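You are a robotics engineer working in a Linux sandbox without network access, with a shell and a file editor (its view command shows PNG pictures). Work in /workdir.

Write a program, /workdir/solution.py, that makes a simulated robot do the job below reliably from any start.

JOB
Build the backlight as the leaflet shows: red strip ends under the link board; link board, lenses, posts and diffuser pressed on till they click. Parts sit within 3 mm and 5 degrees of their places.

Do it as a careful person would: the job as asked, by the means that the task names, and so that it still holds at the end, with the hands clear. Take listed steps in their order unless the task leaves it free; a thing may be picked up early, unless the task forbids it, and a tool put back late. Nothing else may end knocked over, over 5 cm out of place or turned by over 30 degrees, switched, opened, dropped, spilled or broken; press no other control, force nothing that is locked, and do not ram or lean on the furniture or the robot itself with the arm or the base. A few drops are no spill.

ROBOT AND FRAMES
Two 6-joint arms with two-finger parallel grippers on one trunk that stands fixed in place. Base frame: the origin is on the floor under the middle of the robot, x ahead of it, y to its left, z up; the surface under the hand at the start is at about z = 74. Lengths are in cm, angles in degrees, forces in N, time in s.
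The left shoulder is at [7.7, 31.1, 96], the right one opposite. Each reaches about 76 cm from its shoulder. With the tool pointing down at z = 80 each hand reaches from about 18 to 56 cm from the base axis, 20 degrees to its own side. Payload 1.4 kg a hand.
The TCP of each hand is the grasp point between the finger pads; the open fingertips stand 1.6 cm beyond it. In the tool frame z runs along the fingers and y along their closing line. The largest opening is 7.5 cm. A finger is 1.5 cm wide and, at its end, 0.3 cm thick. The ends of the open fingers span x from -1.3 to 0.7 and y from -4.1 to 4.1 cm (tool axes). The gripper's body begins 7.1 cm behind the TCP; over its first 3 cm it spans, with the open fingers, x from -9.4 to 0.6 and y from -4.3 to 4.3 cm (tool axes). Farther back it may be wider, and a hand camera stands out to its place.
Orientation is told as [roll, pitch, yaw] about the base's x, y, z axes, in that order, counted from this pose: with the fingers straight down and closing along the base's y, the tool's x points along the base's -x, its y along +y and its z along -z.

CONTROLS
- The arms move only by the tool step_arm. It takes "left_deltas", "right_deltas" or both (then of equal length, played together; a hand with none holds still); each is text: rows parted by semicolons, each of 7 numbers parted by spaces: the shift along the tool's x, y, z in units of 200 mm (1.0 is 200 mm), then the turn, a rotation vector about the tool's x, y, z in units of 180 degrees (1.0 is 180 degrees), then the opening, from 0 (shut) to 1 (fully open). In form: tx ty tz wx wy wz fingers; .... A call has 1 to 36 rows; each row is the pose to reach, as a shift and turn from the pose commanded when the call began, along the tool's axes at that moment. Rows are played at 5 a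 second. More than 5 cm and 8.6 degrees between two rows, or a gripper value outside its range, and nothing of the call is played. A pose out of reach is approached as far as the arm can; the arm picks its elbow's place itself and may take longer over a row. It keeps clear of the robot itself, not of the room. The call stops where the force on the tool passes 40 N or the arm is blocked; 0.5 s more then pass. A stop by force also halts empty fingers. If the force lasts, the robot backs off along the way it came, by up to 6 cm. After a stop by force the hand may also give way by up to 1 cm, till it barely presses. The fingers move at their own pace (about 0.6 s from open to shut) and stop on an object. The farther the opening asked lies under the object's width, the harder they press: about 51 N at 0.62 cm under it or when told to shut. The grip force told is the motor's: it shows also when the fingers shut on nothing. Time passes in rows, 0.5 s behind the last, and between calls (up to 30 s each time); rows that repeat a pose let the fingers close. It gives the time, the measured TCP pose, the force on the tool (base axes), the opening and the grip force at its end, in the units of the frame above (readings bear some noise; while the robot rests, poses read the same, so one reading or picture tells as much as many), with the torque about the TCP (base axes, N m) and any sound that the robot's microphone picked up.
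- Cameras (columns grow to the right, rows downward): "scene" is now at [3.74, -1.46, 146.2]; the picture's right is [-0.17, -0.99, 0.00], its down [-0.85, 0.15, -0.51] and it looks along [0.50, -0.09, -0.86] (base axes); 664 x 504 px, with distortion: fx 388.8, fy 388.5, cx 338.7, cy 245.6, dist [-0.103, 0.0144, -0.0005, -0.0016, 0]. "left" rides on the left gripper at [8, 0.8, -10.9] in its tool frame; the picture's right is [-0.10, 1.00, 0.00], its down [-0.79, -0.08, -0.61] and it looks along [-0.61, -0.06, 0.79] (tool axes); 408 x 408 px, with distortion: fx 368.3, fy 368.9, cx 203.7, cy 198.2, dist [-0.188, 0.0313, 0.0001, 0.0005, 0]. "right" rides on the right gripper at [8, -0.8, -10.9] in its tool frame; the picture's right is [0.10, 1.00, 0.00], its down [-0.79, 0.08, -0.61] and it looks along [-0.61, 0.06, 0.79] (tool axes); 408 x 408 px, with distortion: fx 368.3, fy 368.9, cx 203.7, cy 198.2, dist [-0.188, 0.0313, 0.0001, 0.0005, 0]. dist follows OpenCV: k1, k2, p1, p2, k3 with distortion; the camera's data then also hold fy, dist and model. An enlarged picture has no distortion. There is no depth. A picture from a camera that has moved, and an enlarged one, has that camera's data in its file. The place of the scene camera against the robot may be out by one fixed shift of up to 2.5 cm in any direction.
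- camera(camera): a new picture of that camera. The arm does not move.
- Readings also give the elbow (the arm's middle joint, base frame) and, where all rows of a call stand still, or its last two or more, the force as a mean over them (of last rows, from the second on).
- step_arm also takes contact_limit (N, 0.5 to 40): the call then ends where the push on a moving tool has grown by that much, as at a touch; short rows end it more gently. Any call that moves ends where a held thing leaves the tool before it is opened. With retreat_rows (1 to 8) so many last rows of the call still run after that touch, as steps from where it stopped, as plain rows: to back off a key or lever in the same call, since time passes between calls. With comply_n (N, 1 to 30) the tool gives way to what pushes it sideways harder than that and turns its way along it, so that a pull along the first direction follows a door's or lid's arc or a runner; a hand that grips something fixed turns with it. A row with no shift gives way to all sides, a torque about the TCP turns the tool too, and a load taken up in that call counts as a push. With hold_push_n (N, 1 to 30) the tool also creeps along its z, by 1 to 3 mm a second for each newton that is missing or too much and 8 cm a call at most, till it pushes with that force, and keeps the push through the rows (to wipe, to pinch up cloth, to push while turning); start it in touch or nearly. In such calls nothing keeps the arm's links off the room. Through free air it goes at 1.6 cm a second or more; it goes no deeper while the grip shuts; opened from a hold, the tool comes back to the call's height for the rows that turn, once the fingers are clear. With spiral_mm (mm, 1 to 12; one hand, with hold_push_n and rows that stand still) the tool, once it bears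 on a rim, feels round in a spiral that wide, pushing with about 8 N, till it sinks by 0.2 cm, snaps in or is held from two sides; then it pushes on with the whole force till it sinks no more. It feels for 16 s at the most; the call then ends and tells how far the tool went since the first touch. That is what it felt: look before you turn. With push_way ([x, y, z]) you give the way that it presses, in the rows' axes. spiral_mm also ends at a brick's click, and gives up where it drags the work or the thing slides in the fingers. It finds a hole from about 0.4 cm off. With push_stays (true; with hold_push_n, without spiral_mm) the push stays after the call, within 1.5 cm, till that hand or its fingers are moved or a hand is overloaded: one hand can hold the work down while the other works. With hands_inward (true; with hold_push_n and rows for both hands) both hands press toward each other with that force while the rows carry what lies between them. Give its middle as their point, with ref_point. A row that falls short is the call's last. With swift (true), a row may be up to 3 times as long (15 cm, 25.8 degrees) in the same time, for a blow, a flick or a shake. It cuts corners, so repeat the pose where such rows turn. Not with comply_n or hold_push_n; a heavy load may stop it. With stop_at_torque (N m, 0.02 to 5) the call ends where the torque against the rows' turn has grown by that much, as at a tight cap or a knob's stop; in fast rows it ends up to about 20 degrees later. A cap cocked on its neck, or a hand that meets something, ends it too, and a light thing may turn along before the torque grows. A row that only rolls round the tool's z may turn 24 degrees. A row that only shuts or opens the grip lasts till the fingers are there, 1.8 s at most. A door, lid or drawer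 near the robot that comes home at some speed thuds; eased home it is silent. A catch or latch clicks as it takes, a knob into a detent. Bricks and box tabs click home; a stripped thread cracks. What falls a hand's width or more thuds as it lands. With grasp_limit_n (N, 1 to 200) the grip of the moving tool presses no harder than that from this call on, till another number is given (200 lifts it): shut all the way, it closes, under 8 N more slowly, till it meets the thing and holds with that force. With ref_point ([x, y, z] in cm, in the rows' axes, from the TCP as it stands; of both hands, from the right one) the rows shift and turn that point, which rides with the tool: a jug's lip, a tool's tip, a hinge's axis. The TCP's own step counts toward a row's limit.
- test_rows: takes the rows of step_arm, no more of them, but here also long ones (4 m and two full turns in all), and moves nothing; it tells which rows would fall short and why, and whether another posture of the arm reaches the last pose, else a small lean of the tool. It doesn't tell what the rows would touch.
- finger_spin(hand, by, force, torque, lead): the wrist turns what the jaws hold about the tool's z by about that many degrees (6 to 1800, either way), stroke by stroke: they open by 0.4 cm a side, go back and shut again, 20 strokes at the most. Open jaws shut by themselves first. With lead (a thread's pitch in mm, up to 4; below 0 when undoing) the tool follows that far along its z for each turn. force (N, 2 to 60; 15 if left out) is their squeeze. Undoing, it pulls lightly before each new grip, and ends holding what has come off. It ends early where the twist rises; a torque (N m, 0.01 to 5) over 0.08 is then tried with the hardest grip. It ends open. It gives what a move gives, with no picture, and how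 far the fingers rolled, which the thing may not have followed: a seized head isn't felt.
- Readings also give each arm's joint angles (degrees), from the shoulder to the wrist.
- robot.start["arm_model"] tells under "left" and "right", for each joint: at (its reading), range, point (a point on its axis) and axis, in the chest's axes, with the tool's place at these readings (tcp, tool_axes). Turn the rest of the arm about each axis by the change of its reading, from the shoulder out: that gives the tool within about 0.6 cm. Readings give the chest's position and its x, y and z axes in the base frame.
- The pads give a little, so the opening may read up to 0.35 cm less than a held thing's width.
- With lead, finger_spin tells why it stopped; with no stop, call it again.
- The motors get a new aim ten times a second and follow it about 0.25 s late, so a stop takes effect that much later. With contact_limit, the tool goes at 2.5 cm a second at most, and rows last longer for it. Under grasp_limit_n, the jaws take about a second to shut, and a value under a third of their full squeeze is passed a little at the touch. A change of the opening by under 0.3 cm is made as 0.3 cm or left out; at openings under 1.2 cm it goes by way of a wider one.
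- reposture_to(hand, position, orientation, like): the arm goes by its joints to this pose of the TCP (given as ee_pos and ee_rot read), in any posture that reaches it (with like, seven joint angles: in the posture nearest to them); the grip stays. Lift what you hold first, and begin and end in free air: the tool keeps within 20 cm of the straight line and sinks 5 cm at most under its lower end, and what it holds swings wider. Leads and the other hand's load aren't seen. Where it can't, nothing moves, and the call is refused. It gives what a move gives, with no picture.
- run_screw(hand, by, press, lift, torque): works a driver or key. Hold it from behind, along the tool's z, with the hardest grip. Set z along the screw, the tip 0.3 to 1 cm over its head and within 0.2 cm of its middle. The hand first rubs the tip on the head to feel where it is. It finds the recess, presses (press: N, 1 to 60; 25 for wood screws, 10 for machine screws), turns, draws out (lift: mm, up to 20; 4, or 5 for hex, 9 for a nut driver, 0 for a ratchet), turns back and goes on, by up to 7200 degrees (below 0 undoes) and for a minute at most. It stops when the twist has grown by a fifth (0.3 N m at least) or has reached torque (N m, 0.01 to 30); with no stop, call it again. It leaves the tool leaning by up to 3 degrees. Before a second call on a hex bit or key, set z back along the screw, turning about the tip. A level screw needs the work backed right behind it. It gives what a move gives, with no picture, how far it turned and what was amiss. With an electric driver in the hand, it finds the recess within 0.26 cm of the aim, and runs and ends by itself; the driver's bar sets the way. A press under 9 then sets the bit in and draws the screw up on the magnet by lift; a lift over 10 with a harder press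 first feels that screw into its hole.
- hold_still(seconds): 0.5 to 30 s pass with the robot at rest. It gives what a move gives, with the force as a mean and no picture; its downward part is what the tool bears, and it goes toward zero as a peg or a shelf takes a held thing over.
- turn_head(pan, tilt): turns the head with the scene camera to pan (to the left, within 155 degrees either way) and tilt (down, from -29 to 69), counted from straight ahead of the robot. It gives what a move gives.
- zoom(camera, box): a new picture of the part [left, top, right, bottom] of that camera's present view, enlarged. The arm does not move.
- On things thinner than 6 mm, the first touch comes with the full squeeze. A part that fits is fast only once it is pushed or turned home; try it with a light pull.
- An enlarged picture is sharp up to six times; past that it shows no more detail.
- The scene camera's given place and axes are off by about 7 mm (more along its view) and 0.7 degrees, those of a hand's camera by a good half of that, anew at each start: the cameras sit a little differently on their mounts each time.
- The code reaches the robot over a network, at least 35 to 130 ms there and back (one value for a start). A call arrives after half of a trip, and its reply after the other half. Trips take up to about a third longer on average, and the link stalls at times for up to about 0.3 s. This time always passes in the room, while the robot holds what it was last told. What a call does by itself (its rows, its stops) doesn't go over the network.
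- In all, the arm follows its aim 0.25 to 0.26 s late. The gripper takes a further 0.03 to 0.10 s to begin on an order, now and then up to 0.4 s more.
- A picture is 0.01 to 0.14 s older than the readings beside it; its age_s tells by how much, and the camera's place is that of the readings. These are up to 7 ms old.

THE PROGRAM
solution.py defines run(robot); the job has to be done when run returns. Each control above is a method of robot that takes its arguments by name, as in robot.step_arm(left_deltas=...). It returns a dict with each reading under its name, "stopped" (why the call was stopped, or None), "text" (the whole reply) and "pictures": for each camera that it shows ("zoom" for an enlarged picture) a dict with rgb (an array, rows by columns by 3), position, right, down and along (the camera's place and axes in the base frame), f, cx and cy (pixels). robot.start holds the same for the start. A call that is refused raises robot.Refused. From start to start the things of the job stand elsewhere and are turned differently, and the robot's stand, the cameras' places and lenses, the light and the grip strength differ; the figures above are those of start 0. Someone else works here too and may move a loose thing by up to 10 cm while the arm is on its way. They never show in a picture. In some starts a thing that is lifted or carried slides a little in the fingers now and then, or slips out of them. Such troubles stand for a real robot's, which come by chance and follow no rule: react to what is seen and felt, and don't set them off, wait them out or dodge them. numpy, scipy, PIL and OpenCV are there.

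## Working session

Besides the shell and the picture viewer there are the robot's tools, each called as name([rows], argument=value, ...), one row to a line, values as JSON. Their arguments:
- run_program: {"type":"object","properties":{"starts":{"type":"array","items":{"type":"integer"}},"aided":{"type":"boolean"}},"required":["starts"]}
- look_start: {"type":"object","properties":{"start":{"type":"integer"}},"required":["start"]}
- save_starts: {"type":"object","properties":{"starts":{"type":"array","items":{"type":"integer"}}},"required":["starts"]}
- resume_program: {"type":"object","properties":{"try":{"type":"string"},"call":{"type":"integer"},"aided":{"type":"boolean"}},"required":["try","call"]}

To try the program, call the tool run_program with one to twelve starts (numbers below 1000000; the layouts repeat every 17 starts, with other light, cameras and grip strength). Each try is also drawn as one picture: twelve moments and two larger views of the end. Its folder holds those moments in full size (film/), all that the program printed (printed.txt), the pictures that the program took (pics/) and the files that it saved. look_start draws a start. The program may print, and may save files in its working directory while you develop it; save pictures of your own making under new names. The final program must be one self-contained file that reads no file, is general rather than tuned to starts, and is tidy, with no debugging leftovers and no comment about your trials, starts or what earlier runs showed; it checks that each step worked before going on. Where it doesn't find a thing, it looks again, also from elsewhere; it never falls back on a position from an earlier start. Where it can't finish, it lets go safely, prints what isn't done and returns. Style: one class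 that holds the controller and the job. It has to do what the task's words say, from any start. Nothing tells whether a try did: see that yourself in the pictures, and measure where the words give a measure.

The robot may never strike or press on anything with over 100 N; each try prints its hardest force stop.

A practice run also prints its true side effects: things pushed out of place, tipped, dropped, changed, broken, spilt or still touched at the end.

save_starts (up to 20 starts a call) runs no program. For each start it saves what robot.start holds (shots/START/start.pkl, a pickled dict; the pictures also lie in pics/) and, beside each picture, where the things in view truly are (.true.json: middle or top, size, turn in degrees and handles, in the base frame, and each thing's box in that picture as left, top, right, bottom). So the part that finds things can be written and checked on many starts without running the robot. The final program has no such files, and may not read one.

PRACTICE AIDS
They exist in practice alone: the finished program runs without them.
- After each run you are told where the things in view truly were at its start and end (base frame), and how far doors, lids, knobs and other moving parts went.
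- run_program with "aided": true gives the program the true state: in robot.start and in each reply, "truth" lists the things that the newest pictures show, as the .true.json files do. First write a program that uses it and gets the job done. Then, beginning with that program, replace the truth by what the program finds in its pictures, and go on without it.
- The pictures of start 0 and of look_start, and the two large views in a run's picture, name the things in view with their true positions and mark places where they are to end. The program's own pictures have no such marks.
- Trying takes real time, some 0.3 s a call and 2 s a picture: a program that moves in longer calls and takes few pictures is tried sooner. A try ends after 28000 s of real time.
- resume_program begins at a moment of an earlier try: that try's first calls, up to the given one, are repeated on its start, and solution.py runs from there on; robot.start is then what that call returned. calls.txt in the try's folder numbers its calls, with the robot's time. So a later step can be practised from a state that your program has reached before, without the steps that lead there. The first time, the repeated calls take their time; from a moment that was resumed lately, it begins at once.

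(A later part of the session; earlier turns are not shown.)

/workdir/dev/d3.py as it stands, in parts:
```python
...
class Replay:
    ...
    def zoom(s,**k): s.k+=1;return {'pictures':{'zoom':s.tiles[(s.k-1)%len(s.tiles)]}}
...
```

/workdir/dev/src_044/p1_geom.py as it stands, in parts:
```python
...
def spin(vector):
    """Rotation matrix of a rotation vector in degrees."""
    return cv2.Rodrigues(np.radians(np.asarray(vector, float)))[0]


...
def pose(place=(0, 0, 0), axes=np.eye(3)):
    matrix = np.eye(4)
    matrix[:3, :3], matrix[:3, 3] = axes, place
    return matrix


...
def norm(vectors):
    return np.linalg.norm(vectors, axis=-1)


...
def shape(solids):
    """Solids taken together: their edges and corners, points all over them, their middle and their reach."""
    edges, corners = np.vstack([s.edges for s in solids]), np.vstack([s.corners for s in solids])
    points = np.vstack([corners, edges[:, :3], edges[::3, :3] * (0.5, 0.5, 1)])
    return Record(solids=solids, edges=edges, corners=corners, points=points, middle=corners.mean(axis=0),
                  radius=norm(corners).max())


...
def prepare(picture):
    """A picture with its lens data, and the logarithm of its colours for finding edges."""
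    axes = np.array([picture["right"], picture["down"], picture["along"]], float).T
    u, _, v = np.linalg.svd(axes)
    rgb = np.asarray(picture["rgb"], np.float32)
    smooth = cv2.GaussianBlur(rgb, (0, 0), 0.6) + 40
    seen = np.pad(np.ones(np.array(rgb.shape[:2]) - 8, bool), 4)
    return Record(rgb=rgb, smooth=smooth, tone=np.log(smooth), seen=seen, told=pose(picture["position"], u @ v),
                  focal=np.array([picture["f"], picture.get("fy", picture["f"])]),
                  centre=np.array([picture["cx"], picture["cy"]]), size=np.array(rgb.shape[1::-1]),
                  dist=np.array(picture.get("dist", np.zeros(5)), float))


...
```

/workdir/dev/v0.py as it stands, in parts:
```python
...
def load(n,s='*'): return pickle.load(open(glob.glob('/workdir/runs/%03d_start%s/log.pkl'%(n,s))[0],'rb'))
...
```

View /tmp/ends.png

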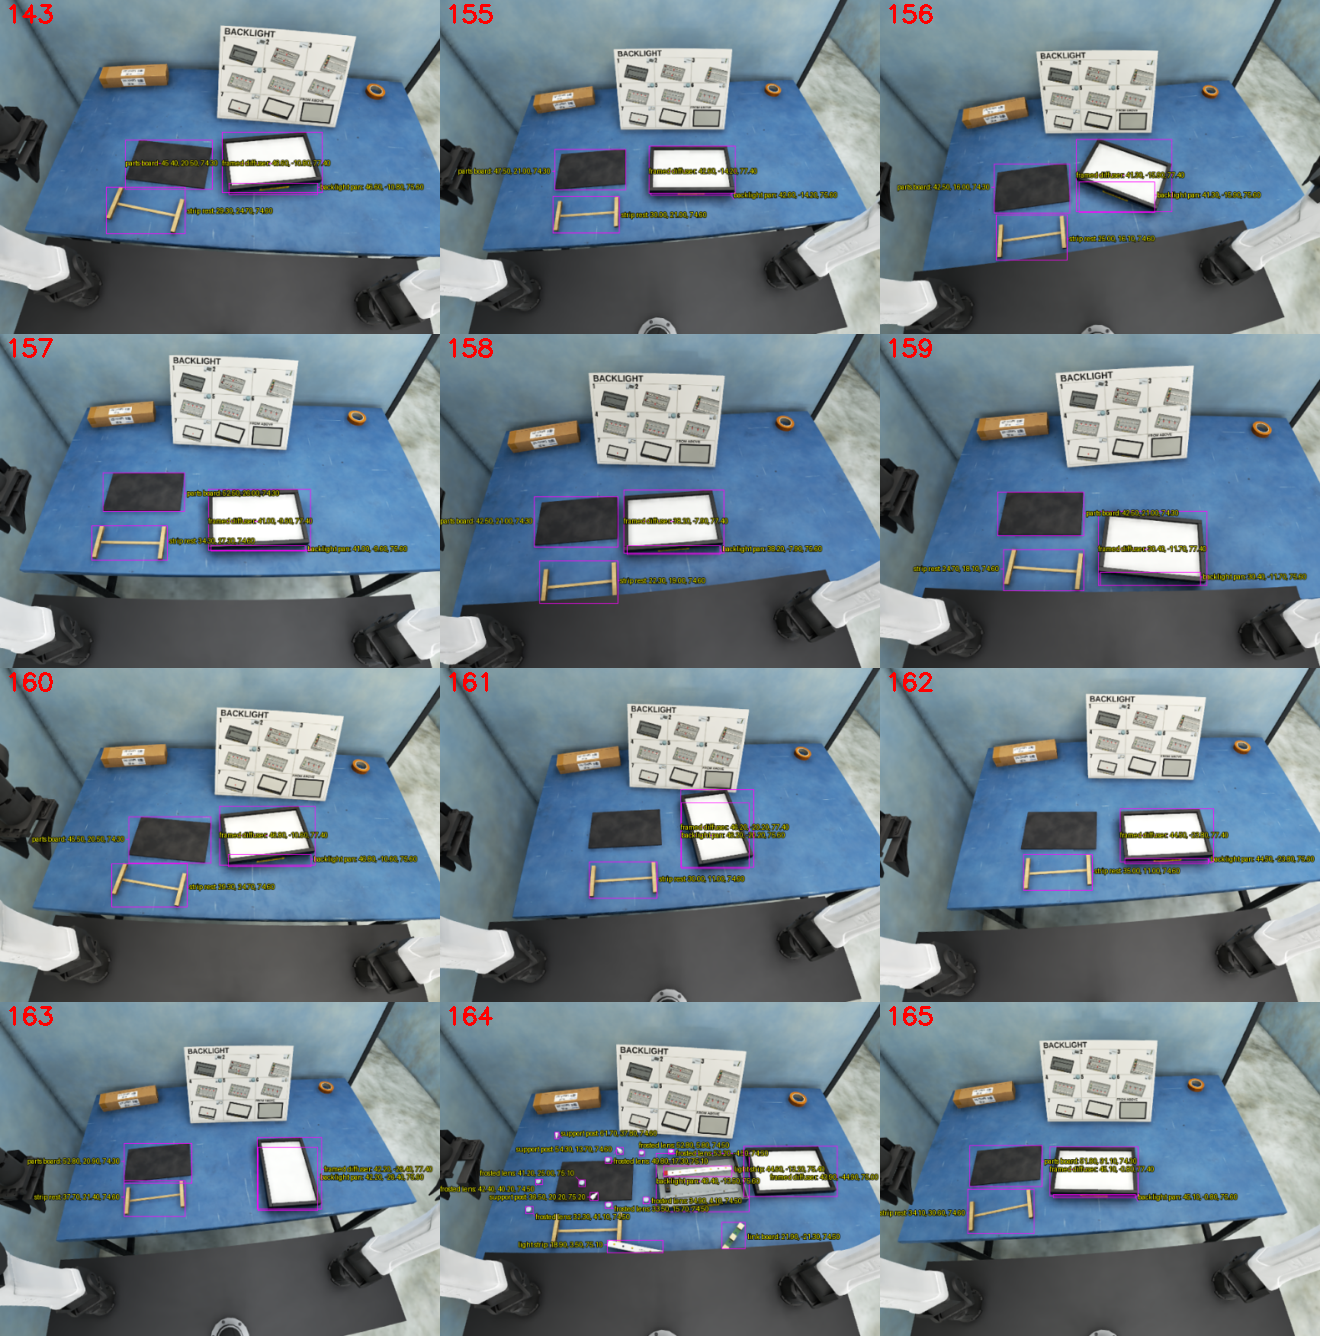

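View /workdir/runs/044_start164/film.png

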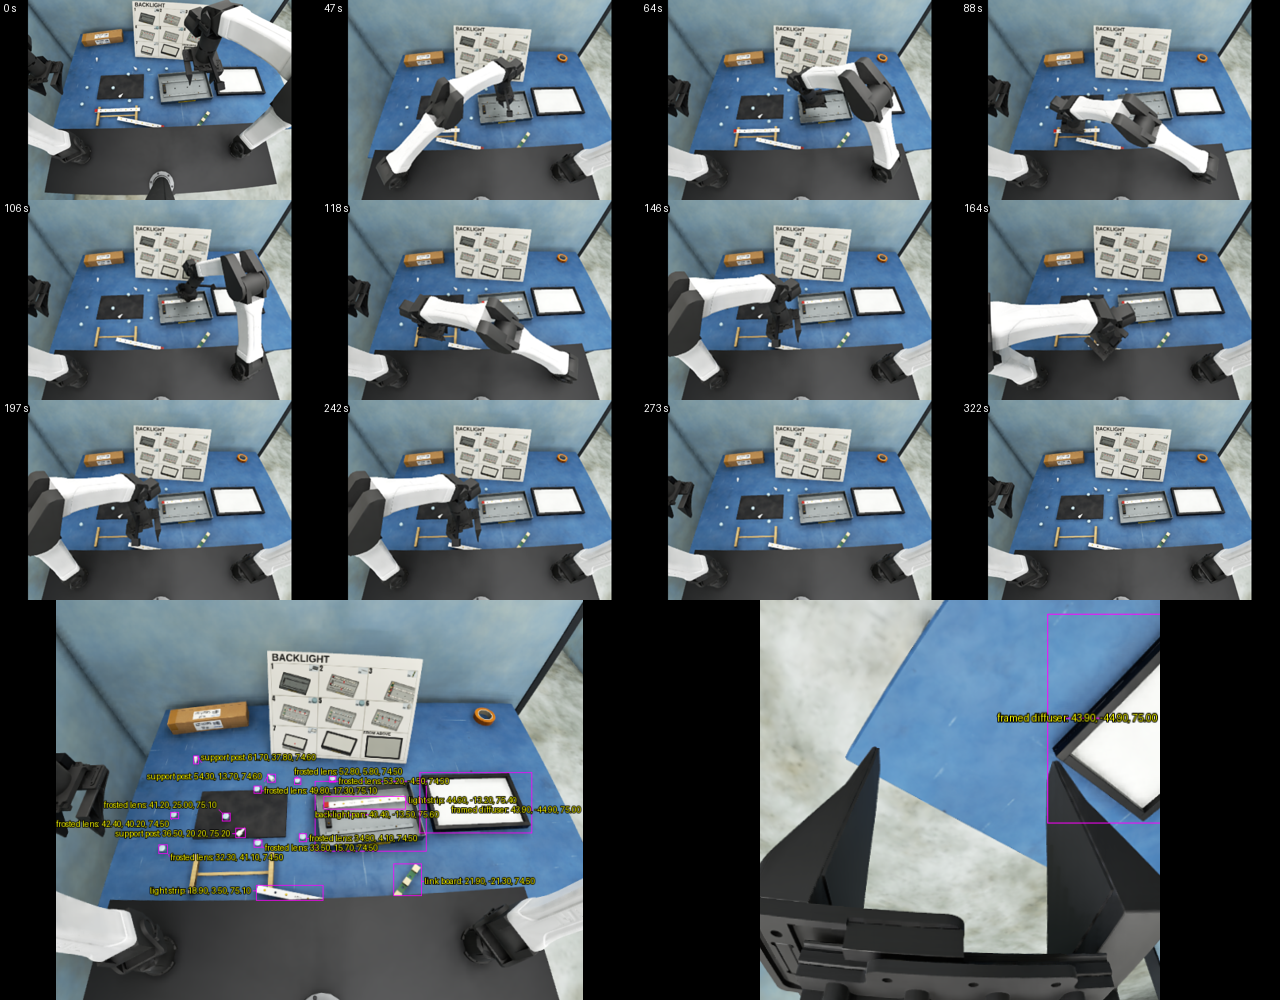

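View /workdir/runs/044_start163/film.png

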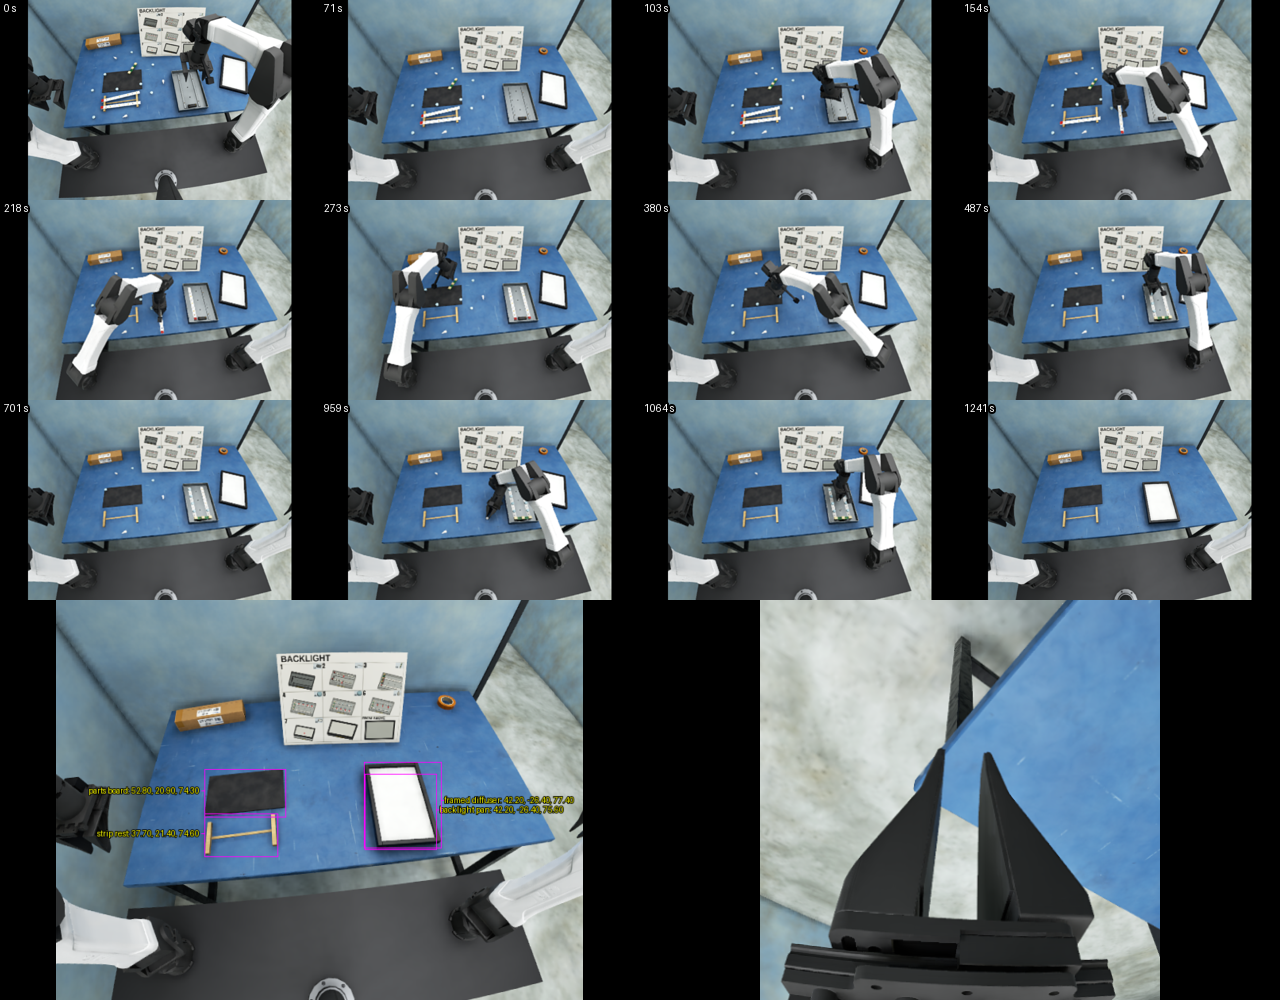

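```bash
cd /workdir; python3 - <<'E'
import cv2,numpy as np,sys
sys.path.insert(0,'/workdir');import solution as S
pre={143:756,155:594,156:669,157:618,158:621,159:609,160:763,161:778,162:741,163:799,165:739}
pre[143]=719
import glob,json
ims=[]
for s in pre:
    fs=[f for f in sorted(glob.glob(f'runs/044_start{s}/pics/*zoom.json'),key=lambda f:int(f.split('/')[-1].split('_')[0])) if json.load(open(f))['position'][2]>130]
    ns=[int(f.split('/')[-1].split('_')[0]) for f in fs]
    k=max(i for i in range(6,len(ns)) if ns[i]-ns[i-6]==6)
    im=cv2.imread(fs[k][:-4]+'png');h,w=im.shape[:2];im=cv2.resize(im[h//8:-h//8,w//8:-w//8],(440,334));cv2.putText(im,str(s),(5,22),0,.8,(0,0,255),2);ims.append(im)
ims.append(np.zeros_like(ims[0]));cv2.imwrite('/tmp/in.png',np.vstack([np.hstack(ims[i:i+3]) for i in range(0,12,3)]))
T={143:((46.6,-10.8,-80),dict(strip=[(42.4,-11.5),(50.7,-10.1)],board=[(44.7,-.2)],lens=[(41.4,-5.6),(49.7,-4.2)],post=[(45.7,-5.9),(48,-19.3)])),
155:((42.6,-14.2,-95),dict(strip=[(46.8,-14.5),(38.4,-13.9)],board=[(43.5,-3.5)],lens=[(38.9,-7.9)],post=[(41.9,-22.8)])),
156:((41.3,-15.9,-123),dict(strip=[(37.8,-13.6)],lens=[(32.6,-21.7),(35.4,-17.3),(38.2,-12.9)],post=[(36.7,-23.2)])),
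157:((41,-9.6,92),dict(strip=[(45.2,-9.5),(36.8,-9.7)],board=[(41.4,-20.4)],lens=[(36.6,-5.3),(45,-5.1),(37.1,-15.7),(44.8,.1),(36.8,-10.5),(36.4,-.1)],post=[(40.9,-7.8),(41.2,-14.6),(40.6,-1)])),
158:((38.2,-7.9,-91),dict(strip=[(34,-7.8),(42.4,-7.9)],board=[(38.4,2.9)],lens=[(34.1,-1.8)],post=[(38.1,-9.7),(38,-16.5)])),
159:((30.4,-11.7,83),dict(strip=[(34.6,-12.1)],board=[(29.2,-22.4)],lens=[(33.9,-18.1)],post=[(31.4,-3.1)])),
160:((46.8,-10.6,-80),dict(strip=[(42.6,-11.4),(50.9,-9.9)],board=[(44.9,0)],lens=[(43.3,-15.7),(42.5,-10.6)],post=[(47.1,-12.4),(48.2,-19.1)])),
161:((46.2,-20.2,5),dict(strip=[(45.8,-16),(46.6,-24.4)],board=[(35.5,-21.2)],lens=[(50.2,-15.6),(51,-24),(39.9,-16.6),(45.8,-24.4),(40.6,-24.9),(45,-16.1),(55.4,-15.2)],post=[(54.8,-19.4),(48,-20)])),
162:((44.5,-23.8,-91),dict(strip=[(48.7,-23.9),(40.3,-23.7)],board=[(44.8,-13)],lens=[(48.7,-23.1),(40.2,-28.1),(40.5,-17.7),(40.3,-22.9)],post=[(44.3,-32.4),(44.6,-18.8),(44.5,-25.6)])),
163:((42.2,-26.4,-3),dict(post=[(50.7,-26.8)])),
165:((45.1,-.8,-95),dict(strip=[(49.3,-1.1),(40.9,-.4)],lens=[(48.9,-5.5),(41,.4),(49.4,-.3),(40.1,-10),(41.5,5.6)],post=[(44.3,-9.3),(45.6,4.2),(44.9,-2.6)]))}
seats=S.seats()
for s,((x,y,a),parts) in T.items():
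    P=S.pose((x,y,0),S.spin(a*S.Z))
    print(s,'worst mm %.1f'%(10*max(min(np.linalg.norm((P@q.local)[:2,3]-p) for q in seats if q.kind==k) for k,ps in parts.items() for p in ps)),end='; ')
E
```

```text
143 worst mm 1.0; 155 worst mm 0.7; 156 worst mm 1.2; 157 worst mm 1.0; 158 worst mm 0.7; 159 worst mm 1.2; 160 worst mm 1.3; 161 worst mm 0.8; 162 worst mm 1.1; 163 worst mm 1.0; 165 worst mm 0.8; 
```

View /tmp/in.png

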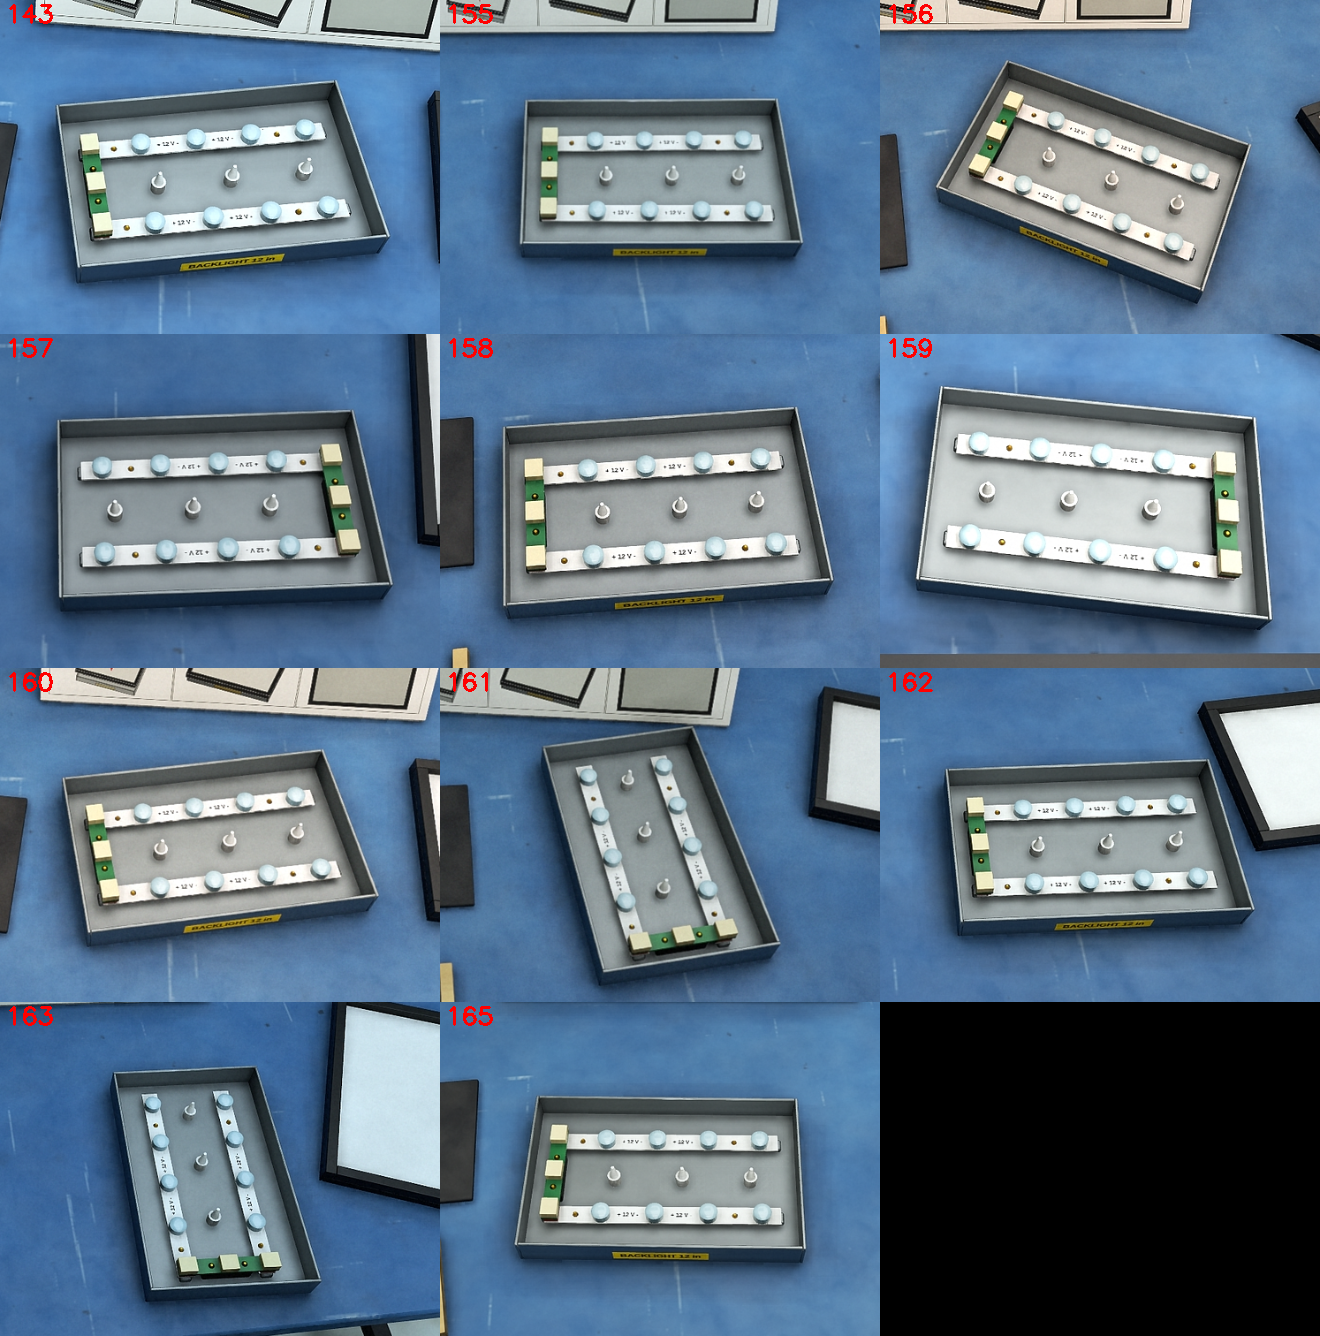

